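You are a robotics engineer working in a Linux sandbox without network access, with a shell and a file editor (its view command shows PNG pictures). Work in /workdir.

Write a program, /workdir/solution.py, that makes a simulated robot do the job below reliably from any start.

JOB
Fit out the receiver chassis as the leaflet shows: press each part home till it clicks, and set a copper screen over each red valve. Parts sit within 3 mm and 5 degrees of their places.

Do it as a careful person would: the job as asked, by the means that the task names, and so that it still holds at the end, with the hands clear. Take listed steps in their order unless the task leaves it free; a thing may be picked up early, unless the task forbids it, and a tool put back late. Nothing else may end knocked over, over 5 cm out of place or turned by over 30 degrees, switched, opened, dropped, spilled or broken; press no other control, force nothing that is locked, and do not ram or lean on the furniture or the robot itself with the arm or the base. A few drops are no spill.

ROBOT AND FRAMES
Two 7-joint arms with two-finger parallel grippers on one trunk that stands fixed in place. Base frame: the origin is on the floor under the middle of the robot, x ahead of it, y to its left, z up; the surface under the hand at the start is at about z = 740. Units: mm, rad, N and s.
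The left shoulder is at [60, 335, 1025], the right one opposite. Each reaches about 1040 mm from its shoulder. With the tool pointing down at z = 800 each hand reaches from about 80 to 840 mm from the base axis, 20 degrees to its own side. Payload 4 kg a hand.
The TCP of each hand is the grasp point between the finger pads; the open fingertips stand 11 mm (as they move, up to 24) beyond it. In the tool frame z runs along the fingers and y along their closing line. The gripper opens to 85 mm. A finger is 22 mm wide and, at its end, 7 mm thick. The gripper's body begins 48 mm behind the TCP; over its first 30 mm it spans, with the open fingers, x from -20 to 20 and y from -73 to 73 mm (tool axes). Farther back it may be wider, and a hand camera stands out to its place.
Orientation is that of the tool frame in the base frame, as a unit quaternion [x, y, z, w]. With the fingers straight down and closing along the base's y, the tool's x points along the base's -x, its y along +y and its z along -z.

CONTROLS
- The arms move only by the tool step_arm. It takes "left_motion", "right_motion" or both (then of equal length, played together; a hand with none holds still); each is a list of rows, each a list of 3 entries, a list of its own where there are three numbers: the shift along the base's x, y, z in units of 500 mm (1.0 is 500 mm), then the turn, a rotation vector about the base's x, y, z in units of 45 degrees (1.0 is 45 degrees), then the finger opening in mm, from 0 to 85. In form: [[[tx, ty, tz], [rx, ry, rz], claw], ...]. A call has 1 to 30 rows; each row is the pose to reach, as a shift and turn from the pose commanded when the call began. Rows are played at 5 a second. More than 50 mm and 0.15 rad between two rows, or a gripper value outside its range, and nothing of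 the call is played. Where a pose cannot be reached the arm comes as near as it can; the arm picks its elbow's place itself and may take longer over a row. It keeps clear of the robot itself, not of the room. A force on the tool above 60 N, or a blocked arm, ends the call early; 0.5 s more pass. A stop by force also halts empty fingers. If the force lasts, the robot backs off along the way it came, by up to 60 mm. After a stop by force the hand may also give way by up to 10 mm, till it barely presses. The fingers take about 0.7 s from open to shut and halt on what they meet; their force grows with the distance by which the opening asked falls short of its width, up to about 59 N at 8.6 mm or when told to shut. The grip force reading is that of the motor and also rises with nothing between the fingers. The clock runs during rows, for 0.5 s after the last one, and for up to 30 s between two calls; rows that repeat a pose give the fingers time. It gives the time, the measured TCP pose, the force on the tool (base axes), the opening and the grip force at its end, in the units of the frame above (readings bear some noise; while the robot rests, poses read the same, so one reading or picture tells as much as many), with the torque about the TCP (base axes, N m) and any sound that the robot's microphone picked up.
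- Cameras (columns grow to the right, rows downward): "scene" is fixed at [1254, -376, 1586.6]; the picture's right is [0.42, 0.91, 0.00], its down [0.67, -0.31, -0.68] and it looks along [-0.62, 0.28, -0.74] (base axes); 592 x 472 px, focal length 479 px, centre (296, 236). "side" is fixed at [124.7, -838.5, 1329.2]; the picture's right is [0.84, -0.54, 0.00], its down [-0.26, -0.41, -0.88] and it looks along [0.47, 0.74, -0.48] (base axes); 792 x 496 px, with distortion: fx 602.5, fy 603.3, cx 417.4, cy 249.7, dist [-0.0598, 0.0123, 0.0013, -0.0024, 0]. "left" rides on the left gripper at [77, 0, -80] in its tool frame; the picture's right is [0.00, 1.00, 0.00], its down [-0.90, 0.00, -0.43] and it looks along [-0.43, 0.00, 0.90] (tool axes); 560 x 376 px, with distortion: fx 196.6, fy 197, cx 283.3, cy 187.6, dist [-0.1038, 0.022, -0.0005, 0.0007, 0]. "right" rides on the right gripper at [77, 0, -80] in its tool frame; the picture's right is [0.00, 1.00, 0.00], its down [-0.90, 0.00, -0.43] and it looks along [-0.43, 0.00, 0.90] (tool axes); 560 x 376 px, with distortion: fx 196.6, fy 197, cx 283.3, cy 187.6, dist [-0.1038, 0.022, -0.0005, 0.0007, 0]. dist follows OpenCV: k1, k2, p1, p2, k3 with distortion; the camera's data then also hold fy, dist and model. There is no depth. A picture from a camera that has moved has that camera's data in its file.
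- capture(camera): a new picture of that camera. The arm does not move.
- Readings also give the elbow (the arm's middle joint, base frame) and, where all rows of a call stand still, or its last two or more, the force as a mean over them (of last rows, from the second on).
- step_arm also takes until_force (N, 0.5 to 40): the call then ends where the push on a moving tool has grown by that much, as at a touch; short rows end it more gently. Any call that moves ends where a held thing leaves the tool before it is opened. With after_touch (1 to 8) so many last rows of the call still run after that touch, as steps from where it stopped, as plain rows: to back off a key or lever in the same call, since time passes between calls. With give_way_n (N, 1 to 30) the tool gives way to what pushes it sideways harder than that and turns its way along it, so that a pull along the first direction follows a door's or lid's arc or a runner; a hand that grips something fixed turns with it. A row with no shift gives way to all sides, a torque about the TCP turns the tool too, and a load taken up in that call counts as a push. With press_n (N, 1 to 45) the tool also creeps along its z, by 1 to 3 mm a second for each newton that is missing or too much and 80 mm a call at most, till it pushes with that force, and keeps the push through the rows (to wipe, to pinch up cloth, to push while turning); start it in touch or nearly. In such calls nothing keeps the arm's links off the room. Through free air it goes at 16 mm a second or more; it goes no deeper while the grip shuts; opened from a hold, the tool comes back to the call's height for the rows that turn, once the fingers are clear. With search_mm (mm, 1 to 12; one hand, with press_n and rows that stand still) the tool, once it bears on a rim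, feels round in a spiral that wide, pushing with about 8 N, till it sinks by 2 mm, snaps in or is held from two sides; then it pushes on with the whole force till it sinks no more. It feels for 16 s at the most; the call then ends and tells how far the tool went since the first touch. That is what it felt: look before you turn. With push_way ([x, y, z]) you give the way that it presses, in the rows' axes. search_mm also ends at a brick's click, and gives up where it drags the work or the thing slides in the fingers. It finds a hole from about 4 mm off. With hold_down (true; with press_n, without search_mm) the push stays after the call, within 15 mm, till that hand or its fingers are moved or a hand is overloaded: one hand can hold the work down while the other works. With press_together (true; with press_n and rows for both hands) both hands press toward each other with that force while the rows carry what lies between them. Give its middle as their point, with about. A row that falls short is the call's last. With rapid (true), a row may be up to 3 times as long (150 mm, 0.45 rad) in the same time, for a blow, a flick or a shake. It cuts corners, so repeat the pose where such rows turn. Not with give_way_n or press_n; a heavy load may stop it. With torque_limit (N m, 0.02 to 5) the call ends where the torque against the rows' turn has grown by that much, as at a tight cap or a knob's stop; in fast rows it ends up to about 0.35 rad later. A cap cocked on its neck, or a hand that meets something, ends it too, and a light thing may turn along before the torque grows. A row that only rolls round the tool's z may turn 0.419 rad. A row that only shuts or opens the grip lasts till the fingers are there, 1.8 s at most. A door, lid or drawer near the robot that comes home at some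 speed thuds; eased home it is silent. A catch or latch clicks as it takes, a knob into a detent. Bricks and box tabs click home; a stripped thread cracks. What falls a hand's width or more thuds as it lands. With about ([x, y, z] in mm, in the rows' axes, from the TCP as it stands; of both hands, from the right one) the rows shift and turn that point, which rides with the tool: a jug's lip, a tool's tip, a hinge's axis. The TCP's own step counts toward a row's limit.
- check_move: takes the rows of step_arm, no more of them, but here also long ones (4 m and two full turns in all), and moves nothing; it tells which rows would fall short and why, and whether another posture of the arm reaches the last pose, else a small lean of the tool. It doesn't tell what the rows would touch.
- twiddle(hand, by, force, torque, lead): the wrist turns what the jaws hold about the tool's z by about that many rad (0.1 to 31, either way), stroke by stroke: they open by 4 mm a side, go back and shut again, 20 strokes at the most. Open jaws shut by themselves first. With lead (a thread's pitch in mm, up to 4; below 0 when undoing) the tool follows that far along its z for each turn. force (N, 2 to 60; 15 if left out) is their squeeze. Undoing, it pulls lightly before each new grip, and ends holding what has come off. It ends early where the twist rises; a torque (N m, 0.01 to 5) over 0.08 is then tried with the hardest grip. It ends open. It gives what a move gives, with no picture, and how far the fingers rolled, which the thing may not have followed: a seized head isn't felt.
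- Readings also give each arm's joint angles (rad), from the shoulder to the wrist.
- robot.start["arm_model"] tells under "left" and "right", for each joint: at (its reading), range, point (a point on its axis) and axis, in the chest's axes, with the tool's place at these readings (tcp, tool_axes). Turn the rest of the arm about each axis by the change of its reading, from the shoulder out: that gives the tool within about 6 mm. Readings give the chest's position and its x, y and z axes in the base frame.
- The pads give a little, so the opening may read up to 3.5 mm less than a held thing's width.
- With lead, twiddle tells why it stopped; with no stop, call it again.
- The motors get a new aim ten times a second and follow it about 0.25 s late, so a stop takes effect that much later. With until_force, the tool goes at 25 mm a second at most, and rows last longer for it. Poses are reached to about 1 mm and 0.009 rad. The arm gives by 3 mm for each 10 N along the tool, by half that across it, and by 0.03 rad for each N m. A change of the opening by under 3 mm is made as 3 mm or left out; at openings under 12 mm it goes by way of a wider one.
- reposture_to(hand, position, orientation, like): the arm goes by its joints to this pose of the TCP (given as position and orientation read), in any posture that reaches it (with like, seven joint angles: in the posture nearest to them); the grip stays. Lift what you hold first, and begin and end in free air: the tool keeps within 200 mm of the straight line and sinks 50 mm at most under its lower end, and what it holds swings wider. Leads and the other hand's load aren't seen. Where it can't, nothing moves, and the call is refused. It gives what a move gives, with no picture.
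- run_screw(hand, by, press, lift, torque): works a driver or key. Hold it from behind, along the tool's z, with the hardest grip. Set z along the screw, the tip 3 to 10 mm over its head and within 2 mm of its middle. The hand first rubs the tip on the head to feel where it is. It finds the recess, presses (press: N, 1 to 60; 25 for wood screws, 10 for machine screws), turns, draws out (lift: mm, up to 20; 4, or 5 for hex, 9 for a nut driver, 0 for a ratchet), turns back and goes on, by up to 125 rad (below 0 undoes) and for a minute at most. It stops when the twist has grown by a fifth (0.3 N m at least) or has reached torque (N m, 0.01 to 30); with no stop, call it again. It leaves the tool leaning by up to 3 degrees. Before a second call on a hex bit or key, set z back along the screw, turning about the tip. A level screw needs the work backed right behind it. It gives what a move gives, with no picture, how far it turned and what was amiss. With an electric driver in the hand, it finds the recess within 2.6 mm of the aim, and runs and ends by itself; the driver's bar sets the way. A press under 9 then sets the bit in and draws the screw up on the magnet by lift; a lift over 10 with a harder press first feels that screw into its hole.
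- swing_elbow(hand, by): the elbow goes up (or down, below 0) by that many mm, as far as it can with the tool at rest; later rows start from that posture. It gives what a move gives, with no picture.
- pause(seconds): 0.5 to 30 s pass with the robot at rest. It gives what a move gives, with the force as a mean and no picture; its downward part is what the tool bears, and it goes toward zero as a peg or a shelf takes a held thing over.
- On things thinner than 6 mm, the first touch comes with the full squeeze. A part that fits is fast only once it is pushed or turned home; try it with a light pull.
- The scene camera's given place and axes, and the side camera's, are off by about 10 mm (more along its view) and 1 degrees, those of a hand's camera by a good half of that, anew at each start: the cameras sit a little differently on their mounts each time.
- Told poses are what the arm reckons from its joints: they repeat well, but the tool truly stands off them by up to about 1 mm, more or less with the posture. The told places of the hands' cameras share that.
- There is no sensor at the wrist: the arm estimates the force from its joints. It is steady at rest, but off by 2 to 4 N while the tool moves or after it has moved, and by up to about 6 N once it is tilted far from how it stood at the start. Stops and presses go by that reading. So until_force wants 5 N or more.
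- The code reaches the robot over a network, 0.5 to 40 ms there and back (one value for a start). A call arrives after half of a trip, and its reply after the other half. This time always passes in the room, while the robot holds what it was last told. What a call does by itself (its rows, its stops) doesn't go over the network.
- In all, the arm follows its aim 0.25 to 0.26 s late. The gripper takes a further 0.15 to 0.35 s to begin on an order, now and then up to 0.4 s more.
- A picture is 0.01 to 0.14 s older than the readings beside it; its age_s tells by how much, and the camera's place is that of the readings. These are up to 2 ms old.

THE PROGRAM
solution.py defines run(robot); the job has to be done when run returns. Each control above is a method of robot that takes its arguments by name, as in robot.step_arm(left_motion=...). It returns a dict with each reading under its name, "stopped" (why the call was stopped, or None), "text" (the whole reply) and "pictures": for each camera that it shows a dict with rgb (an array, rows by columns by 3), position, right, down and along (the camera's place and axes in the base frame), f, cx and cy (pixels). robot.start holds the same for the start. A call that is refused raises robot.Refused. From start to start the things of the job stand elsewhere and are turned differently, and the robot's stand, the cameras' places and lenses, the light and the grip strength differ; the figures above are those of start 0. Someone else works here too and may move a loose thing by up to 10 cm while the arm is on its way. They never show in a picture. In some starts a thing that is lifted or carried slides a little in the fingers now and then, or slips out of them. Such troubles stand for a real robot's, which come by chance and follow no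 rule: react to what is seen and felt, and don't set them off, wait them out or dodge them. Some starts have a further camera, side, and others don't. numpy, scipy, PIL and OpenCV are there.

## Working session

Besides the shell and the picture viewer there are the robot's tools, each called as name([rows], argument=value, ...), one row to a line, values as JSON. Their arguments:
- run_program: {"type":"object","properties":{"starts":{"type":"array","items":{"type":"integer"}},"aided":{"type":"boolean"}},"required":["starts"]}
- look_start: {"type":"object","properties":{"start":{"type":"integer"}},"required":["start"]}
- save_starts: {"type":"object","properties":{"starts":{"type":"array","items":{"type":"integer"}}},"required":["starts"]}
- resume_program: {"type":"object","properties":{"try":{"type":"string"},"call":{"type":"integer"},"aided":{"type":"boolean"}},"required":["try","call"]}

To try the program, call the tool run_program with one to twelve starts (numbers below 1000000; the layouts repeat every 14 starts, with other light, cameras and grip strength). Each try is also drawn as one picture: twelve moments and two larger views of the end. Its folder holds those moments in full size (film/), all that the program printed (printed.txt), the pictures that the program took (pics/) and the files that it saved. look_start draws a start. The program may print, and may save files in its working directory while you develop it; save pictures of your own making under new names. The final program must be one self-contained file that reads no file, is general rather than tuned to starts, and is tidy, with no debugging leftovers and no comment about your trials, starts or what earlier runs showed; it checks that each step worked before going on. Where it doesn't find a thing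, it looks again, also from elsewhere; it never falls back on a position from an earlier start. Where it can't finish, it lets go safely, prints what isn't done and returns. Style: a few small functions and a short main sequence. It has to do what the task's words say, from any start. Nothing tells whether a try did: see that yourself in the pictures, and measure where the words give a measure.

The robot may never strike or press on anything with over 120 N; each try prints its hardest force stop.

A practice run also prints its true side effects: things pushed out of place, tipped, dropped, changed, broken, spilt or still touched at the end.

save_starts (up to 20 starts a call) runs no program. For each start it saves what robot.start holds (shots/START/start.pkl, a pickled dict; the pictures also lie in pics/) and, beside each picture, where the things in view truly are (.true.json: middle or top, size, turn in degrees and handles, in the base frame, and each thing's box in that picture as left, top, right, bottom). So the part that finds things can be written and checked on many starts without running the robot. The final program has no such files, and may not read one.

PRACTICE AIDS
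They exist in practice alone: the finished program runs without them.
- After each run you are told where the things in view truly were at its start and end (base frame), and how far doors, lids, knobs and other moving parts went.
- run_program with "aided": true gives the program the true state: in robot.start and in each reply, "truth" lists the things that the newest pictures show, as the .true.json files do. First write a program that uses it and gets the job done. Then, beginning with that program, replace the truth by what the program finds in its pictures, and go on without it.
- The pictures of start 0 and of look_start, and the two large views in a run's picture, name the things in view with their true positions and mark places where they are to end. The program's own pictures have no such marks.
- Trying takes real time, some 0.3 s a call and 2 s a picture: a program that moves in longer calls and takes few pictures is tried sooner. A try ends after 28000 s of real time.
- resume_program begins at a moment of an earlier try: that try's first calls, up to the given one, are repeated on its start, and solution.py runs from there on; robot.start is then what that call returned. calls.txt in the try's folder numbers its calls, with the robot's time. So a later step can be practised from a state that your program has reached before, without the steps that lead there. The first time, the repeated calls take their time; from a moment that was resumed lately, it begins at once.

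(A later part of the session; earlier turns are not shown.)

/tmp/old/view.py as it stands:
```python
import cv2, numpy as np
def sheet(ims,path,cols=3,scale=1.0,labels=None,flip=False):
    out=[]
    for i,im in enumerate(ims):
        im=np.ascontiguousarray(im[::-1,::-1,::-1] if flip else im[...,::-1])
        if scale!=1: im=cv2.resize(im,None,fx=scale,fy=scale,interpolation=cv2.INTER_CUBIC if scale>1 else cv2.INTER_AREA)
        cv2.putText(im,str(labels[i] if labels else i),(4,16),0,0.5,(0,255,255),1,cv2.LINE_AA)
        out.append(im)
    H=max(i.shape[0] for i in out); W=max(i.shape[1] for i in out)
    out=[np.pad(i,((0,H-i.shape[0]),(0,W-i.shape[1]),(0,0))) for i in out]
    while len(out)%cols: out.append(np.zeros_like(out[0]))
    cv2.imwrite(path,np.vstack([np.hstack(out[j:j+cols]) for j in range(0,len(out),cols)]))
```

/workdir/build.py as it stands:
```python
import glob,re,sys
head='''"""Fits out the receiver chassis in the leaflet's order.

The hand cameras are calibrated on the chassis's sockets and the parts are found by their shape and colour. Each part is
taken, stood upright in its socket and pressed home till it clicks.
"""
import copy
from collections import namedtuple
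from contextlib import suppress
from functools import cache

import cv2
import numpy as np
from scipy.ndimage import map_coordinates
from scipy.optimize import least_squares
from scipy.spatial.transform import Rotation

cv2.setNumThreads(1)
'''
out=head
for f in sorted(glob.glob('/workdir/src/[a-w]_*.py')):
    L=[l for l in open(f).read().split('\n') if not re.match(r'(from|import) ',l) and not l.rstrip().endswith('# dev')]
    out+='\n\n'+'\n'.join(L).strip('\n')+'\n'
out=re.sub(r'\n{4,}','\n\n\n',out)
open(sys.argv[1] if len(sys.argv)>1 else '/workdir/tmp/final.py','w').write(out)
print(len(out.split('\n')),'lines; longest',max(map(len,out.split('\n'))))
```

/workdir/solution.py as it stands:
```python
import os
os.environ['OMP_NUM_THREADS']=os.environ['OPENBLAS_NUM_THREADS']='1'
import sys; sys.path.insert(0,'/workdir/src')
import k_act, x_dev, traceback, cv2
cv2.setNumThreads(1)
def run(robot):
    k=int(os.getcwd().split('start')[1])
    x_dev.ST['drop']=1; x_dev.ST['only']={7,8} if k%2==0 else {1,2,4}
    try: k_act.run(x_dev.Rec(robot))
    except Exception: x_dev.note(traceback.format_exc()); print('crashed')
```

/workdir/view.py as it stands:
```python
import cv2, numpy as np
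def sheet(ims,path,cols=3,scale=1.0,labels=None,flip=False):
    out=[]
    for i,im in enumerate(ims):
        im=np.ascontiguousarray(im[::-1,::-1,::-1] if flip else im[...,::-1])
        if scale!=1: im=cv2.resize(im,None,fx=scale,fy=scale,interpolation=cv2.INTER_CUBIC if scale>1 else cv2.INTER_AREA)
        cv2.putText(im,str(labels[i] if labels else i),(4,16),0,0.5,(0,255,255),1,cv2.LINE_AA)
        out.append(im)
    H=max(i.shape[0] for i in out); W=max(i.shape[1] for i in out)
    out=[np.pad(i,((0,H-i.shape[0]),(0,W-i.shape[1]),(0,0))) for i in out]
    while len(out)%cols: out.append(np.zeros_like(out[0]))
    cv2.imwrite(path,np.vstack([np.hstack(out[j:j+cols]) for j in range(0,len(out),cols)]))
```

```bash
cd /workdir && python build.py tmp/final.py && python undef.py tmp/final.py | grep -v "unused local"; sed -n 1,400p tmp/final.py | sed -n 18,30p; sed -n 60,140p src/a_geometry.py; sed -n 70,110p src/b_camera.py; cat src/c_chassis.py src/f_colours.py
```

```text
1994 lines; longest 142
unused globals {'run'}


# ---------------------------------------------------------------- geometry

UP = np.array([0., 0., 1.])
TABLE = 740.


def dot(a, b):
    return np.einsum('...i,...i', a, b)


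def norm(v):
def point(T, p):
    return T[..., :3, :3] @ np.asarray(p, float) + T[..., :3, 3]


def raised(T, height):
    return pose(np.multiply.outer(height, UP)) @ T


def heading(v):
    return np.arctan2(v[..., 1], v[..., 0])


def level(angle):
    return np.stack([np.cos(angle), np.sin(angle), np.zeros_like(angle)], -1)


def angle_between(a, b):
    return np.arccos(np.clip((unit(a) * unit(b)).sum(-1), -1, 1))


def grid(*values):
    return np.stack(np.meshgrid(*values, indexing='ij'), -1).reshape(-1, len(values)).astype(float)


# -------------------------------------------------------------- kinematics

SIDE = {'left': 1, 'right': -1}
JOINT_SIGN = {'left': np.array([-1, 1, 1, 1, 1, 1, 1]), 'right': np.array([1, 1, -1, 1, -1, 1, -1])}
UPPER_ARM, FOREARM, HAND = 420.6, 314.4, 309.3
JOINT_LOW = np.array([-3.05, 0.1, -3.05, 0.1, -3.05, 0.15, -3.05])
JOINT_HIGH = np.array([3.05, 2.2, 3.05, 2.53, 3.05, 2.04, 3.05])
HALF_TURN = np.diag([-1., -1., 1.])


def shoulder(hand):
    return np.array([60., 330. * SIDE[hand], 1025.])


def forward(hand, joints):
    """Tool poses for joint angles."""
    a = np.moveaxis(joints * JOINT_SIGN[hand], -1, 0)
    upper = turn_z(a[0]) @ turn_y(a[1])
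    fore = upper @ turn_z(a[2]) @ turn_y(a[3])
    tool = fore @ turn_z(a[4]) @ turn_y(a[5]) @ turn_z(a[6]) @ HALF_TURN
    wrist = upper @ [0, 11.8 * SIDE[hand], UPPER_ARM] + fore @ [0, -12.7 * SIDE[hand], FOREARM]
    return pose(shoulder(hand) + wrist + tool[..., 2] * HAND, tool)


def stray(hand, joints, trim):
    """The motion from where the arm reckons its tool to be to where it is, for joint errors in milliradians."""
    return forward(hand, joints + trim / 1000) @ inv(forward(hand, joints))


def inverse(hand, T, swivel):
    """Approximate joint angles for tool poses; swivel lowers the elbow outward."""
    reach = point(T, [0, 0, -HAND]) - shoulder(hand)
    bend = np.arccos(np.clip((norm(reach) ** 2 - UPPER_ARM ** 2 - FOREARM ** 2) / (2 * UPPER_ARM * FOREARM), -1, 1))
    rise = np.arctan2(FOREARM * np.sin(bend), UPPER_ARM + FOREARM * np.cos(bend))
    upper = axes(reach, -UP) @ turn_z(-swivel * SIDE[hand]) @ turn_y(-rise)
    wrist = np.swapaxes(upper @ turn_y(bend), -1, -2) @ T[..., :3, :3] @ HALF_TURN

    def euler(M):
        return [heading(M[..., 2]), np.arccos(np.clip(M[..., 2, 2], -1, 1)), np.arctan2(M[..., 2, 1], -M[..., 2, 0])]
    return np.stack(np.broadcast_arrays(*euler(upper), bend, *euler(wrist)), -1) * JOINT_SIGN[hand]


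def polish(hand, T, joints):
    """Exact joint angles next to approximate ones."""
    for _ in range(4):
        tried = forward(hand, joints + np.r_[np.zeros((1, 7)), np.eye(7) * 1e-4])
        miss = np.c_[(tried[:, :3, 3] - T[:3, 3]) / 300, Rotation.from_matrix(tried[:, :3, :3] @ T[:3, :3].T).as_rotvec()]
        joints = joints - np.linalg.pinv((miss[1:] - miss[0]).T * 1e4, 0.01) @ miss[0]
    return joints


def joint_room(joints):
    """Radians left to the nearest joint limit or singular posture."""
    return np.minimum(joints - JOINT_LOW, JOINT_HIGH - joints).min(-1)
        return (np.c_[flat, np.ones(len(flat))] @ self.pose[:3, :3].T).reshape(self.size[1] // 4, -1, 3)

    def across(self, points, tangents, outward):
        """Pixels of edge points, and the unit normals of those edges in the picture."""
        pixels = self.project(points)
        normals = unit(self.project(points + 0.1 * tangents) - pixels)[:, ::-1] * [1, -1]
        side = ((self.project(points + 0.1 * outward) - pixels) * normals).sum(-1)
        return pixels, normals * np.where(side < 0, -1, 1)[:, None]


def scan(image, pixels, normals, steps):
    """Values of an image along a short line through each pixel."""
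    at = pixels[:, None] + steps[:, None] * normals[:, None]
    return map_coordinates(image, [at[..., 1], at[..., 0]], order=1, mode='nearest')


def peaks(response, steps):
    """Place and height of each row's highest value; height 0 where that is no true peak."""
    rows, k = np.arange(len(response)), np.clip(response.argmax(1), 1, len(steps) - 2)
    before, top, after = response[rows, k - 1], response[rows, k], response[rows, k + 1]
    shift = np.clip(0.5 * (before - after) / np.minimum(before - 2 * top + after, -1e-6), -1, 1)
    return steps[k] + shift * (steps[1] - steps[0]), top * (top >= np.maximum(before, after))


def solve(misses, prior):
    """The six numbers that keep both lists of misses small; outliers in the first list count for little."""
    def linear(function):
        at = function(np.zeros(6))
        return at, np.array([function(step) - at for step in np.eye(6) * 0.01]).T * 100
    (r, J), (p, P), x = linear(misses), linear(prior), np.zeros(6)
    for scale in (3, 2, 1.2, 0.8, 0.6, 0.6):
        weighted = J.T / (1 + ((r + J @ x) / scale) ** 2)
        x = -np.linalg.solve(weighted @ J + P.T @ P + 0.02 * np.eye(6), weighted @ r + P.T @ p)
    return x


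def nudge(x):
    """Small motion from three shifts in mm and three turns in hundredths of a radian."""
    return pose(x[:3], turn(np.asarray(x[3:6]) / 100))
from b_camera import *
from x_dev import note, keep, truth_of

# ------------------------------------------------------------------- chassis
# Its frame: origin on the top in the middle row, x from the knobs to the back, y to the left.

CHASSIS_TOP = 784.
CHASSIS_MIDDLE, CHASSIS_HALF = np.array([-5., 0., 0.]), np.array([100., 175.])
ROUND_SOCKETS = [(0, 150), (0, 90), (0, -30), (0, -150), (65, 30), (65, -150), (-67, 150)]
SQUARE_SOCKETS = [(0, 30), (0, -90)]


def socket_walls():
    """Points at the foot of the brown sockets' walls, their normals and the walls' heights."""
    circle = level(np.arange(24) * np.pi / 12 + 0.1)
    faces = level(np.repeat(np.arange(4), 6) * np.pi / 2)
    square = faces + np.cross(UP, faces) * np.tile(np.linspace(-0.7, 0.7, 6), 4)[:, None]
    walls = []
    for places, shape, normals, outer, inner, height in ((ROUND_SOCKETS, circle, circle, 17.9, 13.5, 9.),
                                                         (SQUARE_SOCKETS, square, faces, 19.5, 16.35, 6.3)):
        for x, y in places:
            for radius, side in ((outer, 1), (inner, -1)):
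                walls.append(np.c_[[x, y, 0] + radius * shape, side * normals, np.full(24, height)])
    walls = np.vstack(walls)
    return walls[:, :3], walls[:, 3:6], walls[:, 6]


WALL_FOOT, WALL_NORMAL, WALL_HEIGHT = socket_walls()


def on_table(x, y, yaw, z):
    return pose(np.stack(np.broadcast_arrays(x, y, z), -1), turn_z(yaw))


def paint_tone(view):
    """High on the chassis's paint, low on its brown sockets."""
    return cv2.GaussianBlur(view.rgb @ np.float32([-1, 0.5, 1]), (0, 0), 0.5)


def match_sockets(views, guesses):
    """The guess that puts the sockets on dark marks with paint beside them."""
    up, score = WALL_HEIGHT[::5, None] * UP, np.zeros(len(guesses))
    marks = WALL_FOOT[::5] - 2 * WALL_NORMAL[::5] + 0.7 * up, WALL_FOOT[::5] + 6 * WALL_NORMAL[::5] + 0.3 * up
    for view in views:
        tone = np.clip(paint_tone(view), 15, 90)
        for k in range(0, len(guesses), 1000):
            dark, light = (view.lookup(tone, view.project(apply(guesses[k:k + 1000], points))) for points in marks)
            score[k:k + 1000] += ((light - dark) * (light > 0) * (dark > 0)).mean(-1)
    return guesses[score.argmax()]


def around(T, reach, step, yaws):
    shifts = np.arange(-reach, reach + 0.1, step)
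    x, y, yaw = grid(shifts, shifts, np.radians(yaws)).T
    return T @ on_table(x, y, yaw, 0.)


def socket_edges(view, chassis, reach):
    """Socket edges found within reach pixels: chassis points, their pixels and the edges' normals."""
    facing = ((point(inv(chassis), view.eye) - WALL_FOOT) * WALL_NORMAL).sum(-1) > 0
    points = WALL_FOOT + np.where(facing, 0, WALL_HEIGHT)[:, None] * UP
    outward = WALL_NORMAL @ chassis[:3, :3].T
    pixels, normals = view.across(apply(chassis, points), np.cross(outward, UP), outward)
    steps = np.arange(-reach - 1, reach + 1.1, 0.5)
    tone = scan(paint_tone(view), pixels, normals, steps)
    offset, strength = peaks(tone[:, 2:] - tone[:, :-2], steps[1:-1])
    found = (strength > 5) & view.shows(apply(chassis, points))
    return points[found], (pixels + offset[:, None] * normals)[found], normals[found]


def edge_misses(view, T, edges):
    points, pixels, normals = edges
    return ((view.project(apply(T, points)) - pixels) * normals).sum(-1)


def agreeing_edges(view, chassis):
    edges = socket_edges(view, chassis, 1.5)
    good = np.abs(edge_misses(view, chassis, edges)) < 0.7
    return [e[good] for e in edges]


def close_to(rough):
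    return around(rough, 22, 2, np.arange(-4, 4.1))


def at_depths(view, guesses):
    """The guesses, also nearer and farther: until it is calibrated, a camera may be well off along its view."""
    return (pose(np.outer(np.arange(-28, 29, 14), view.pose[:3, 2]))[:, None] @ guesses).reshape(-1, 4, 4)


def fit_sockets(views, guesses, stiffness=0.1):
    """Pose of the chassis as these views have it; a high stiffness keeps it level on the table."""
    chassis = match_sockets(views, guesses)
    for reach in (3, 2, 1.5):
        sightings = [(view, socket_edges(view, chassis, reach)) for view in views]
        chassis = chassis @ nudge(solve(lambda x: np.concatenate([edge_misses(view, chassis @ nudge(x), edges) for view, edges in sightings]),
                                        lambda x: x * [0.1, 0.1, stiffness, stiffness, stiffness, 0.1]))
    return chassis


def sight_sockets(view, rough):
    """The socket edges in a view whose camera is not calibrated yet."""
    return agreeing_edges(view, fit_sockets([view], at_depths(view, close_to(rough))))


def locate_sockets(view, roughs):
    """The best pose of the chassis near any of the rough ones, either way round."""
    flips = np.eye(4), pose(2 * CHASSIS_MIDDLE, HALF_TURN)
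    guesses = np.concatenate([around(T @ flip, 42, 3, np.arange(-9, 10, 1.5)) for T in roughs for flip in flips])
    best, along = match_sockets([view], at_depths(view, guesses)), view.pose[:3, 2]
    return pose(along * (CHASSIS_TOP - best[2, 3]) / along[2]) @ best


def calibrate(views, chassis):
    """Each hand's trim, the chassis pose, and whether the views of the sockets agree on them."""
    hands, sightings = sorted({view.hand for view in views}), []
    for view in views:
        if view.shows(apply(chassis, WALL_FOOT)).mean() > 0.4:
            edges = sight_sockets(view, chassis)
            if len(edges[0]) > 100:
                sightings.append((view, edges))
    weights = np.r_[np.zeros(3), np.tile(np.repeat([0.25, 1.2, 0.7], [3, 3, 7]), len(hands))]

    def unpack(x):
        return dict(zip(hands, x[3:].reshape(-1, 13))), chassis @ on_table(x[0], x[1], x[2] / 100, 0.)

    def misses(x):
        trims, placed = unpack(x)
        return np.concatenate([edge_misses(view.correct(trims[view.hand]), placed, edges) for view, edges in sightings] + [x * weights])
    x = least_squares(misses, np.zeros(len(weights)), loss='soft_l1').x
    enough = all(sum(view.hand == hand for view, edges in sightings) >= 2 for hand in hands)
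    note('calibrated', len(sightings), np.sqrt(np.mean(misses(x) ** 2)), x)  # dev
    return *unpack(x), enough and np.median(np.abs(misses(x))) < 0.6
from e_motion import *

# ------------------------------------------------------------------- colours
# Features: log red/green, log blue/green and log brightness, each relative to the table's wood.
# A row holds a colour's three means, three spreads and three correlations.

COLOURS = {
    'wood':   [-0.01, 0.03, 0.02, 0.03, 0.06, 0.17, -0.66, -0.28, -0.04],
    'tray':   [-0.09, 0.10, 0.20, 0.03, 0.03, 0.17, -0.49, -0.40, 0.25],
    'paint':  [-0.37, 0.44, -0.11, 0.04, 0.03, 0.23, -0.54, -0.05, 0.06],
    'black':  [-0.15, 0.27, -0.92, 0.09, 0.15, 0.35, -0.89, -0.54, 0.39],
    'brown':  [0.07, 0.16, -0.82, 0.11, 0.14, 0.39, -0.74, -0.79, 0.83],
    'red':    [0.81, 0.29, -0.48, 0.15, 0.12, 0.28, -0.25, -0.39, 0.71],
    'green':  [-0.88, -0.08, -0.47, 0.08, 0.09, 0.24, 0.22, -0.03, 0.66],
    'blue':   [-0.62, 0.92, -0.32, 0.06, 0.05, 0.23, -0.72, 0.02, -0.02],
    'yellow': [-0.06, -0.65, 0.06, 0.04, 0.22, 0.22, -0.69, -0.52, 0.32],
    'gold':   [0.01, -0.64, -0.13, 0.06, 0.13, 0.26, -0.83, -0.69, 0.54],
    'brass':  [0.01, -0.42, -0.24, 0.08, 0.18, 0.34, -0.80, -0.66, 0.55],
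    'copper': [0.46, -0.39, -0.65, 0.13, 0.20, 0.34, -0.60, -0.65, 0.21],
    'orange': [0.35, -0.67, -0.12, 0.06, 0.32, 0.19, -0.81, -0.69, 0.50],
    'white':  [-0.23, 0.35, 0.40, 0.04, 0.05, 0.22, -0.70, -0.43, 0.34],
    'glass':  [-0.19, 0.33, -0.14, 0.05, 0.06, 0.20, -0.78, 0.13, -0.20],
    'metal':  [-0.22, 0.37, 0.15, 0.04, 0.05, 0.42, -0.60, -0.65, 0.65],
}
COLOUR_INDEX = {name: k for k, name in enumerate(list(COLOURS) + ['any'])}
ANY = COLOUR_INDEX['any']


def features(rgb):
    logs = np.log(rgb + np.float32(6))
    return np.stack([logs[..., 0] - logs[..., 1], logs[..., 2] - logs[..., 1], np.log(rgb.mean(-1, dtype=np.float32) + 6)], -1)


def wood_tone(views, chassis):
    """The features of the bare table in one camera's pictures."""
    spots = apply(chassis, grid(np.arange(-200, 300, 15), np.arange(-640, 641, 15), [TABLE - CHASSIS_TOP]))
    tones = np.vstack([features(view.rgb[tuple(view.project(spots[view.shows(spots)]).round().astype(int).T[::-1])])
                       for view in views])
    tones = tones[tones[:, 0] - tones[:, 1] > 0.3]
    return np.median(tones[tones[:, 0] > np.median(tones[:, 0])], 0)


def spot_chassis(views):
    """Rough pose of the blue-grey rectangle with wood around it."""
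    cell, xs, ys = 8., np.arange(-150, 1250, 8.), np.arange(-1100, 1100, 8.)
    cells = grid(xs, ys, [CHASSIS_TOP - 5]).reshape(len(xs), len(ys), 3)
    paint, wood = np.zeros((2,) + cells.shape[:2], np.float32)
    for view in views:
        picture, pixels = features(cv2.blur(np.float32(view.rgb), (3, 3))), view.project(cells)
        tones = np.stack([view.lookup(picture[..., k], pixels) for k in range(3)], -1)
        warmth = (tones[..., 0] - tones[..., 1]) * (tones[..., 2] > 4.2)
        off = tones - np.median(tones[warmth >= np.percentile(warmth[tones[..., 2] > 0], 88)], 0)
        paint += (norm(off[..., :2] - COLOURS['paint'][:2]) < 0.16) & (np.abs(off[..., 2] + 0.2) < 0.5)
        wood += (norm(off[..., :2] - COLOURS['tray'][:2]) < 0.17) & (np.abs(off[..., 2]) < 0.6)
    window = grid(np.arange(-32, 33) * cell, np.arange(-32, 33) * cell, [0]).reshape(65, 65, 3)
    best = (-np.inf,)
    for yaw in np.radians(np.arange(-90, 90, 3)):
        outside = (np.abs(window @ turn_z(yaw))[..., :2] - CHASSIS_HALF).max(-1)
        inner, border = (outside < 0) * 1., ((outside > 0) & (outside < 45)) * 1.
        score = np.maximum(cv2.filter2D(paint - wood, -1, inner / inner.sum()), 0) * cv2.filter2D(wood, -1, border / border.sum())
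        i, j = np.unravel_index(score.argmax(), score.shape)
        best = max(best, (score[i, j], xs[i], ys[j], yaw))
    return on_table(*best[1:], CHASSIS_TOP) @ pose(-CHASSIS_MIDDLE)


def classify(view, wood):
    """Gives the view, for each colour, the chance (0 to 255) that a pixel has it."""
    tones = features(cv2.GaussianBlur(np.float32(view.rgb), (0, 0), 0.6)).reshape(-1, 3) - wood.astype(np.float32)
    odds, clipped = np.full((len(COLOUR_INDEX), len(tones)), 0.3, np.float32), view.rgb[..., 0].ravel() > 248
    for k, (*mean, a, b, c, ab, ac, bc) in enumerate(COLOURS.values()):
        root = np.linalg.cholesky(np.outer([a, b, c], [a, b, c]) * [[1, ab, ac], [ab, 1, bc], [ac, bc, 1]])
        off = tones - np.float32(mean)
        off[clipped, 0] = np.maximum(off[clipped, 0], 0)
        off = off @ np.float32(inv(root).T)
        odds[k] = 1 / np.linalg.det(root) / (1 + np.einsum('ij,ij->i', off, off) / 9) ** 6
    odds[[[COLOUR_INDEX['white']], [COLOUR_INDEX['metal']]], view.rgb.min(-1).ravel() > 235] = 1e4
    rivalry = np.float32([1 if name in ('wood', 'tray', 'paint', 'any') else 0.15 for name in COLOUR_INDEX])
    rivals = rivalry @ odds
    view.chances = np.array([np.uint8(255 * own / (rivals + (1 - weight) * own)).reshape(view.clear.shape)
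                             for own, weight in zip(odds, rivalry)])
    view.wood = wood  # dev
    return view
```

```bash
cd /workdir && cp solution.py tmp/stub_drop.py && python build.py solution.py && cp solution.py tmp/cand1.py && grep -n "note(\|keep(\|# dev\|x_dev\|open(" solution.py; python -c "import solution"
```

```text
1994 lines; longest 142
```

run_program(starts=[201,202,203,204])

```text
start 201: the program ran to its end; ended at 1287 s after 752 calls; force stops 0; side effects: none; picture: runs/024_start201/film.png
truly, at the start (base frame, mm): copper screen middle [439.0, 304.0, 777.0], turned 176.0 degrees; copper screen middle [511.0, -167.0, 785.0], turned -1.0 degrees; green coil middle [847.0, 273.0, 755.0], turned -164.0 degrees; blue coil middle [460.0, 74.0, 755.0], turned 75.0 degrees; red valve middle [768.0, 358.0, 763.0], turned 96.0 degrees; red valve middle [627.0, 300.0, 790.0], turned -90.0 degrees; gold valve middle [581.0, -212.0, 764.0], turned 37.0 degrees; clear valve middle [737.0, 418.0, 763.0], turned -169.0 degrees; clear valve middle [479.0, -105.0, 755.0], turned 147.0 degrees; square filter can middle [627.0, 375.0, 782.0], turned -90.0 degrees; square filter can middle [627.0, -275.0, 782.0], turned -90.0 degrees; smoothing capacitor middle [846.0, -143.0, 755.0], turned 53.0 degrees; smoothing capacitor middle [517.0, -293.0, 763.0], turned -79.0 degrees; large knob middle [480.0, 218.0, 751.0], turned -34.0 degrees; small knob middle [565.0, 455.0, 759.0], turned 29.0 degrees; small knob middle [497.0, -424.0, 751.0], turned 24.0 degrees
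truly, at the end (base frame, mm): copper screen middle [642.0, 140.0, 821.0], turned -145.0 degrees; copper screen middle [642.0, 20.0, 821.0], turned 28.0 degrees; green coil middle [642.0, 200.0, 818.0], turned 167.0 degrees; blue coil middle [575.0, 200.0, 818.0], turned 45.0 degrees; red valve middle [642.0, 20.0, 826.0], turned -175.0 degrees; red valve middle [642.0, 140.0, 826.0], turned -86.0 degrees; gold valve middle [642.0, -100.0, 823.0], turned 155.0 degrees; clear valve middle [707.0, -100.0, 830.0], turned -165.0 degrees; clear valve middle [707.0, 80.0, 830.0], turned 120.0 degrees; square filter can middle [642.0, -40.0, 818.0], turned -90.0 degrees; square filter can middle [642.0, 80.0, 818.0], turned 0.0 degrees; smoothing capacitor middle [707.0, 20.0, 815.0], turned -84.0 degrees; smoothing capacitor middle [707.0, -40.0, 815.0], turned -84.0 degrees; large knob middle [575.0, 128.0, 798.0], turned -32.0 degrees; small knob middle [575.0, 4.0, 798.0], turned -48.0 degrees; small knob middle [575.0, 60.0, 798.0], turned 53.0 degrees
fuse: the part is not where it was
All parts are fitted.

start 202: the program ran to its end; ended at 1986 s after 1119 calls; force stops 0; side effects: none; picture: runs/024_start202/film.png
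truly, at the start (base frame, mm): copper screen middle [468.0, 300.0, 785.0], turned -100.0 degrees; copper screen middle [466.0, -54.0, 777.0], turned -16.0 degrees; green coil middle [571.0, 448.0, 763.0], turned -165.0 degrees; blue coil middle [425.0, 461.0, 755.0], turned 133.0 degrees; red valve middle [533.0, 547.0, 755.0], turned -65.0 degrees; red valve middle [612.0, 291.0, 790.0], turned -92.0 degrees; gold valve middle [713.0, -178.0, 764.0], turned 113.0 degrees; clear valve middle [822.0, 308.0, 756.0], turned 118.0 degrees; clear valve middle [420.0, -197.0, 755.0], turned -121.0 degrees; square filter can middle [615.0, 365.0, 782.0], turned -92.0 degrees; square filter can middle [628.0, -271.0, 782.0], turned -87.0 degrees; smoothing capacitor middle [483.0, -336.0, 763.0], turned -146.0 degrees; smoothing capacitor middle [611.0, -213.0, 763.0], turned -43.0 degrees; large knob middle [817.0, 467.0, 751.0], turned -104.0 degrees; small knob middle [484.0, 17.0, 751.0], turned 79.0 degrees; small knob middle [595.0, -454.0, 751.0], turned -24.0 degrees
truly, at the end (base frame, mm): copper screen middle [642.0, 20.0, 821.0], turned -121.0 degrees; copper screen middle [642.0, 140.0, 821.0], turned 30.0 degrees; green coil middle [642.0, 200.0, 818.0], turned 77.0 degrees; blue coil middle [575.0, 200.0, 818.0], turned 172.0 degrees; red valve middle [642.0, 20.0, 826.0], turned -180.0 degrees; red valve middle [642.0, 140.0, 826.0], turned -91.0 degrees; gold valve middle [642.0, -100.0, 823.0], turned -89.0 degrees; clear valve middle [707.0, 80.0, 830.0], turned 166.0 degrees; clear valve middle [420.0, -197.0, 755.0], turned -121.0 degrees; square filter can middle [642.0, -40.0, 818.0], turned 180.0 degrees; square filter can middle [642.0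, 80.0, 818.0], turned -90.0 degrees; smoothing capacitor middle [707.0, 20.0, 815.0], turned 111.0 degrees; smoothing capacitor middle [707.0, -40.0, 815.0], turned -119.0 degrees; large knob middle [575.0, 128.0, 798.0], turned -180.0 degrees; small knob middle [575.0, 60.0, 798.0], turned 109.0 degrees; small knob middle [575.0, 4.0, 798.0], turned -26.0 degrees
clear valve: the part is not where it was
clear valve: the part is not where it was
Not fitted: clear valve.

start 203: the program ran to its end; ended at 1469 s after 883 calls; force stops 1, the hardest at 60 N; side effects: none; picture: runs/024_start203/film.png
truly, at the start (base frame, mm): copper screen middle [830.0, 189.0, 761.0], turned 98.0 degrees; copper screen middle [920.0, -329.0, 777.0], turned -74.0 degrees; green coil middle [705.0, 472.0, 755.0], turned 79.0 degrees; blue coil middle [459.0, 403.0, 755.0], turned 80.0 degrees; red valve middle [557.0, 173.0, 763.0], turned -22.0 degrees; red valve middle [627.0, 200.0, 790.0], turned -90.0 degrees; gold valve middle [797.0, -230.0, 755.0], turned -179.0 degrees; clear valve middle [588.0, 278.0, 764.0], turned 0.0 degrees; clear valve middle [476.0, -175.0, 755.0], turned 74.0 degrees; square filter can middle [627.0, 275.0, 782.0], turned -90.0 degrees; square filter can middle [627.0, -375.0, 782.0], turned -90.0 degrees; smoothing capacitor middle [478.0, -66.0, 755.0], turned 180.0 degrees; smoothing capacitor middle [440.0, -290.0, 755.0], turned -65.0 degrees; large knob middle [443.0, 291.0, 751.0], turned 24.0 degrees; small knob middle [436.0, 193.0, 751.0], turned -28.0 degrees; small knob middle [661.0, -551.0, 751.0], turned -155.0 degrees
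truly, at the end (base frame, mm): copper screen middle [642.0, -81.0, 821.0], turned 58.0 degrees; copper screen middle [642.0, 39.0, 821.0], turned -21.0 degrees; green coil middle [642.0, 100.0, 818.0], turned 105.0 degrees; blue coil middle [575.0, 100.0, 818.0], turned 135.0 degrees; red valve middle [642.0, -80.0, 826.0], turned 165.0 degrees; red valve middle [642.0, 40.0, 826.0], turned -74.0 degrees; gold valve middle [642.0, -200.0, 823.0], turned -119.0 degrees; clear valve middle [707.0, -20.0, 830.0], turned -166.0 degrees; clear valve middle [707.0, -200.0, 830.0], turned -90.0 degrees; square filter can middle [642.0, -20.0, 818.0], turned -90.0 degrees; square filter can middle [642.0, -140.0, 818.0], turned 0.0 degrees; smoothing capacitor middle [707.0, -140.0, 815.0], turned -180.0 degrees; smoothing capacitor middle [707.0, -80.0, 815.0], turned 119.0 degrees; large knob middle [575.0, 28.0, 798.0], turned 9.0 degrees; small knob middle [575.0, -40.0, 798.0], turned -75.0 degrees; small knob middle [575.0, -96.0, 798.0], turned -154.0 degrees
lamp: the part is not where it was
lamp: the part is not where it was
lamp: the part is not where it was
lamp: the part is not where it was
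All parts are fitted.

start 204: the program ran to its end; ended at 1303 s after 784 calls; force stops 0; side effects: none; picture: runs/024_start204/film.png
truly, at the start (base frame, mm): copper screen middle [457.0, 247.0, 777.0], turned -87.0 degrees; copper screen middle [820.0, -307.0, 761.0], turned 91.0 degrees; green coil middle [767.0, 393.0, 763.0], turned -138.0 degrees; blue coil middle [646.0, 550.0, 755.0], turned 46.0 degrees; red valve middle [501.0, 378.0, 764.0], turned -27.0 degrees; red valve middle [622.0, 317.0, 790.0], turned -93.0 degrees; gold valve middle [492.0, -334.0, 763.0], turned -39.0 degrees; clear valve middle [496.0, 190.0, 755.0], turned -114.0 degrees; clear valve middle [490.0, -202.0, 763.0], turned -49.0 degrees; square filter can middle [626.0, 392.0, 782.0], turned -93.0 degrees; square filter can middle [627.0, -275.0, 782.0], turned -90.0 degrees; smoothing capacitor middle [698.0, -460.0, 755.0], turned 72.0 degrees; smoothing capacitor middle [464.0, -67.0, 755.0], turned -125.0 degrees; large knob middle [554.0, 405.0, 759.0], turned -165.0 degrees; small knob middle [497.0, 575.0, 751.0], turned -54.0 degrees; small knob middle [516.0, -459.0, 751.0], turned 0.0 degrees
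truly, at the end (base frame, mm): copper screen middle [642.0, 139.0, 821.0], turned -28.0 degrees; copper screen middle [643.0, 20.0, 821.0], turned -35.0 degrees; green coil middle [642.0, 200.0, 818.0], turned 97.0 degrees; blue coil middle [575.0, 200.0, 818.0], turned 105.0 degrees; red valve middle [642.0, 20.0, 826.0], turned -112.0 degrees; red valve middle [642.0, 140.0, 826.0], turned -129.0 degrees; gold valve middle [642.0, -101.0, 823.0], turned 143.0 degrees; clear valve middle [708.0, -100.0, 830.0], turned 165.0 degrees; clear valve middle [707.0, 80.0, 830.0], turned -79.0 degrees; square filter can middle [642.0, -40.0, 818.0], turned 0.0 degrees; square filter can middle [642.0, 80.0, 818.0], turned 0.0 degrees; smoothing capacitor middle [707.0, -40.0, 815.0], turned -165.0 degrees; smoothing capacitor middle [707.0, 20.0, 815.0], turned -150.0 degrees; large knob middle [575.0, 128.0, 798.0], turned 162.0 degrees; small knob middle [575.0, 60.0, 798.0], turned -67.0 degrees; small knob middle [575.0, 4.0, 798.0], turned -9.0 degrees
small knob: the part slipped
All parts are fitted.
```

View /workdir/runs/024_start202/film.png

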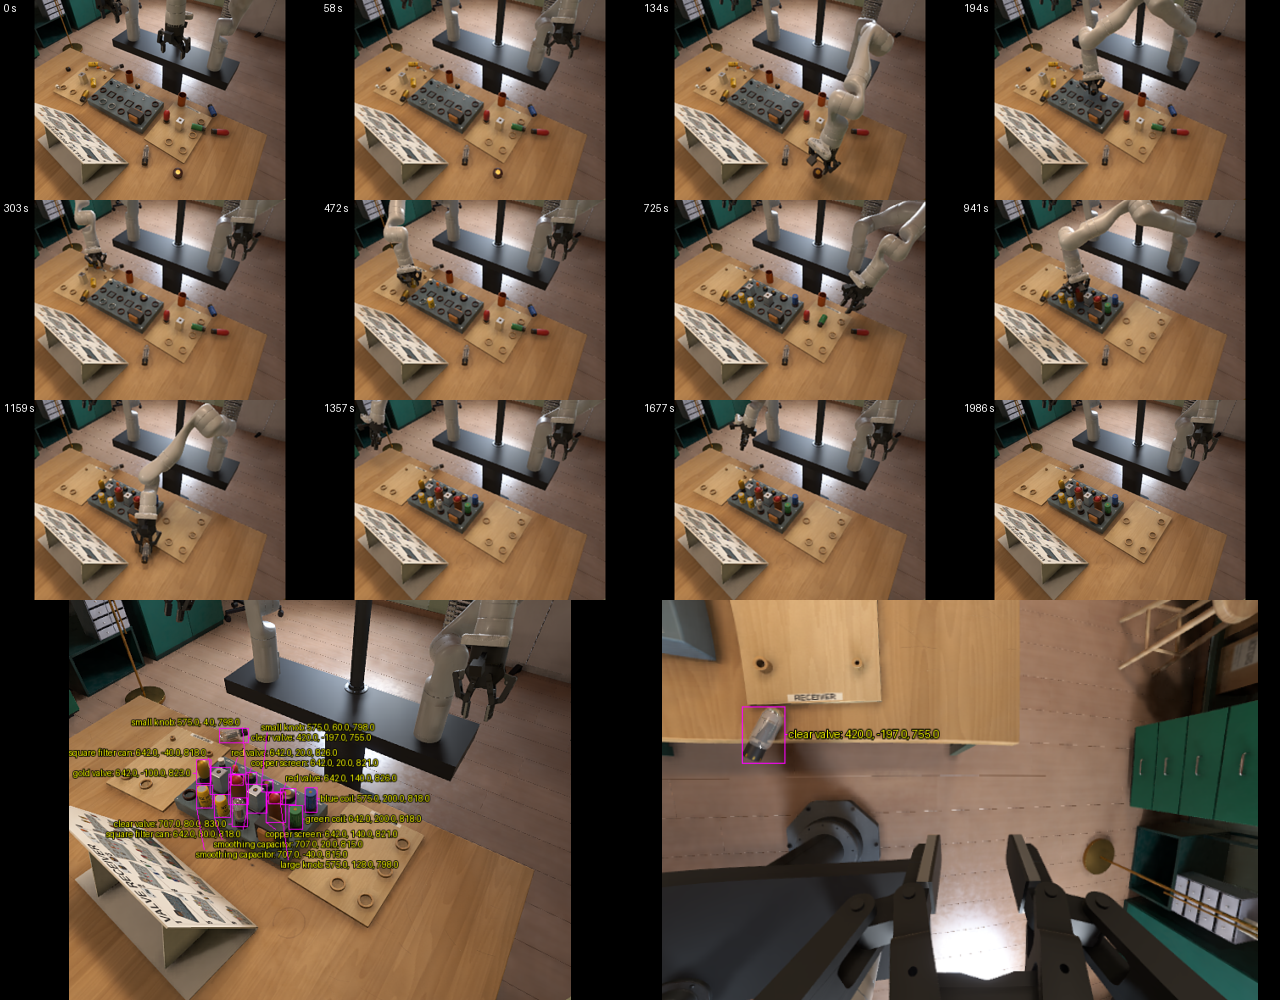

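```bash
cd /workdir; ls runs/024_start202 runs/024_start202/pics | head -30; ls runs/024_start202/pics | wc -l; cat cp.py un.py; tail -5 runs/024_start202/calls.txt; cat runs/024_start202/pics/*.json | head -c 900
```

```text
runs/024_start202:
calls.txt
film
film.png
pics
printed.txt
solution.py

runs/024_start202/pics:
000_left.json
000_left.png
000_right.json
000_right.png
000_scene.json
000_scene.png
000_side.json
000_side.png
005_left.json
005_left.png
010_left.json
010_left.png
013_left.json
013_left.png
017_left.json
017_left.png
024_left.json
024_left.png
026_left.json
026_left.png
028_left.json
554
# python cp.py RUN n1,n2,.. : the program's own captures (1-based, in order)
import sys,glob,cv2,numpy as np
from view import sheet
d=glob.glob('runs/'+sys.argv[1])[0]; F=sorted(f for f in glob.glob(d+'/pics/*.png') if not f.split('/')[-1].startswith('000'))
T=[l.split()[1] for l in open(d+'/calls.txt') if 'capture' in l]
ns=[int(a) for a in sys.argv[2].split(',')]
sheet([cv2.imread(F[n-1])[...,::-1] for n in ns],'tmp/a.png',min(4,len(ns)),labels=[f'{n} {T[n-1]}s' for n in ns])
# views of an unaided run, placed by the chassis's sockets
from rv import *
import json
def load(run,name,opening,C=None):
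    d=glob.glob('runs/'+run)[0]; p=json.load(open(f'{d}/pics/{name}.json')); p['rgb']=cv2.imread(f'{d}/pics/{name}.png')[...,::-1]
    v=View(p); v.opening=opening; v.hand=name.split('_')[1]; v.tool=v.told@inv(pose([77,0,-80],axes([-.43,0,.9],[0,1,0]))); mask_gripper(v)
    if C is not None: v.pose=C@inv(fit_sockets([v],at_depths(v,close_to(C))))@v.pose
    return v
def scene_of(k):
    C,tr,lf,tb,ps=pickle.load(open('tmp/scenes.pkl','rb'))[k]; S=Scene(C); S.trays,S.leaflet,S.table=tr,lf,tb; S.parts=[Part(BY[n],T) for n,T in ps]; return S
def fit_upto(S,n):
    for place in PLACES[:n]:
        q=[q for q in S.loose() if q.kind is place.kind][0]; q.place,q.pose=place,S.seat(place)
1115 1977.5 s capture
1116 1979.0 s reposture_to
1117 1979.0 s capture
1118 1983.0 s reposture_to
1119 1986.5 s reposture_to
{"position": [412.3, 236.7, 1147.6], "right": [0.0, 1.0, -0.0006], "down": [0.9023, 0.0002, 0.4311], "along": [0.4311, -0.0005, -0.9023], "f": 196.6, "cx": 283.3, "cy": 187.6, "fy": 197.0, "dist": [-0.1038, 0.022, -0.0005, 0.0007, 0], "model": "radial", "age_s": 0.025}{"position": [353.1, -163.2, 1175.2], "right": [0.0008, 1.0, 0.0004], "down": [0.9024, -0.0009, 0.4308], "along": [0.4308, 0.0, -0.9024], "f": 196.6, "cx": 283.3, "cy": 187.6, "fy": 197.0, "dist": [-0.1038, 0.022, -0.0005, 0.0007, 0], "model": "radial", "age_s": 0.034}{"position": [1130.9, 573.0, 1578.2], "right": [-0.5319, 0.8468, 0.0], "down": [0.633, 0.3976, -0.6642], "along": [-0.5625, -0.3533, -0.7475], "f": 467.2, "cx": 296.0, "cy": 236.0, "age_s": 0.039}{"position": [88.0, 1233.9, 1469.3], "right": [-0.8966, -0.4429, 0.0], "down": [-0.212, 0.429, -0.8781], "along": [0.3889, -0.7872, -0.4785], "f": 651.0, "cx": 417.4,
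```

```bash
cd /workdir && cat > fin.py <<'E'
# python fin.py RUNGLOB : last inspection pictures and end views of runs
import sys,glob,cv2,numpy as np
from view import sheet
ims=[];lab=[]
for d in sorted(sum([glob.glob('runs/'+g) for g in sys.argv[1:]],[])):
    F=sorted(glob.glob(d+'/pics/*.png'),key=lambda f:int(f.split('/')[-1].split('_')[0])); G=sorted(glob.glob(d+'/film/*'))
    for f in F[-3:]:
        im=cv2.imread(f)[...,::-1]; ims.append(cv2.resize(im[20:290,110:450],(408,324),interpolation=cv2.INTER_CUBIC)); lab.append(d[-3:]+' '+f.split('/')[-1][:-4])
sheet(ims,'tmp/a.png',3,labels=lab)
E
python fin.py 024_start201 024_start203 024_start204; ls runs/024_start203/film; grep -n capture runs/024_start203/calls.txt | sed -n 17,75p | tr '\n' ';'
```

```text
00_0s.png
01_43s.png
02_94s.png
03_171s.png
04_238s.png
05_365s.png
06_500s.png
07_775s.png
08_905s.png
09_1061s.png
10_1311s.png
11_1469s.png
50:50 94.5 s capture;53:53 128.8 s capture;55:55 130.6 s capture;57:57 133.5 s capture;59:59 135.1 s capture;61:61 139.7 s capture;63:63 142.2 s capture;65:65 144.2 s capture;70:70 160.1 s capture;72:72 161.9 s capture;74:74 164.5 s capture;76:76 166.1 s capture;78:78 168.1 s capture;80:80 170.7 s capture;82:82 173.3 s capture;88:88 191.7 s capture;90:90 193.0 s capture;112:112 221.6 s capture;115:115 230.8 s capture;117:117 232.1 s capture;143:143 264.4 s capture;151:151 280.6 s capture;153:153 281.9 s capture;178:178 314.8 s capture;181:181 326.8 s capture;183:183 328.1 s capture;198:198 353.9 s capture;200:200 356.0 s capture;202:202 357.2 s capture;212:212 375.9 s capture;214:214 378.8 s capture;238:238 411.1 s capture;244:244 427.4 s capture;246:246 430.2 s capture;251:251 436.9 s capture;253:253 438.1 s capture;255:255 439.6 s capture;258:258 446.1 s capture;260:260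 448.9 s capture;265:265 455.1 s capture;267:267 456.3 s capture;269:269 457.8 s capture;272:272 462.9 s capture;274:274 465.6 s capture;279:279 472.2 s capture;281:281 473.4 s capture;283:283 474.9 s capture;286:286 480.2 s capture;288:288 482.9 s capture;293:293 489.5 s capture;295:295 490.7 s capture;297:297 492.1 s capture;300:300 497.2 s capture;302:302 500.0 s capture;317:317 531.0 s capture;319:319 532.2 s capture;321:321 533.5 s capture;324:324 553.4 s capture;326:326 555.3 s capture;
```

View /workdir/tmp/a.png

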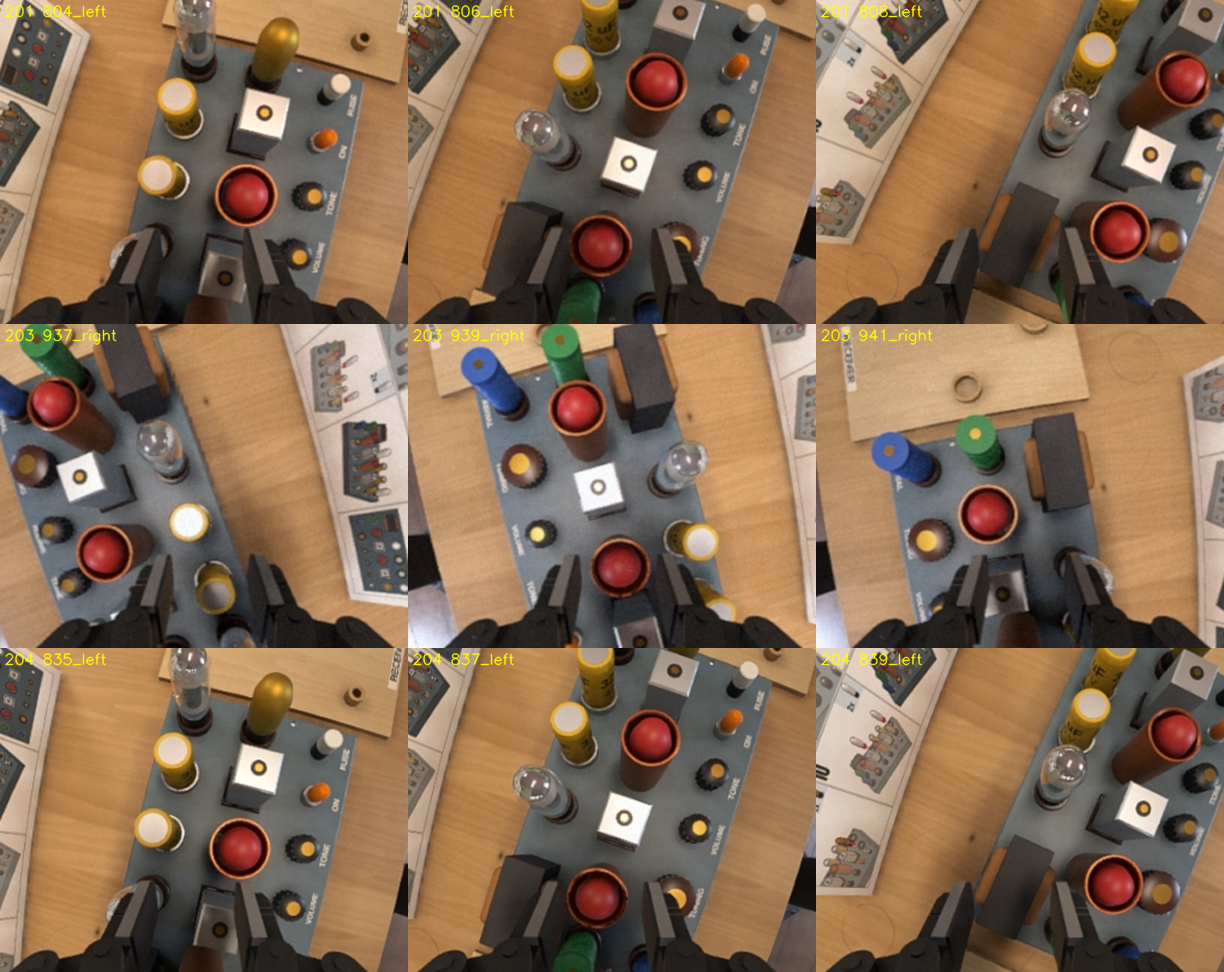

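```bash
cd /workdir && python cp.py 024_start203 49,50,51,52,53,54,55,59,60,69,70,71
```

```text
(no output)
```

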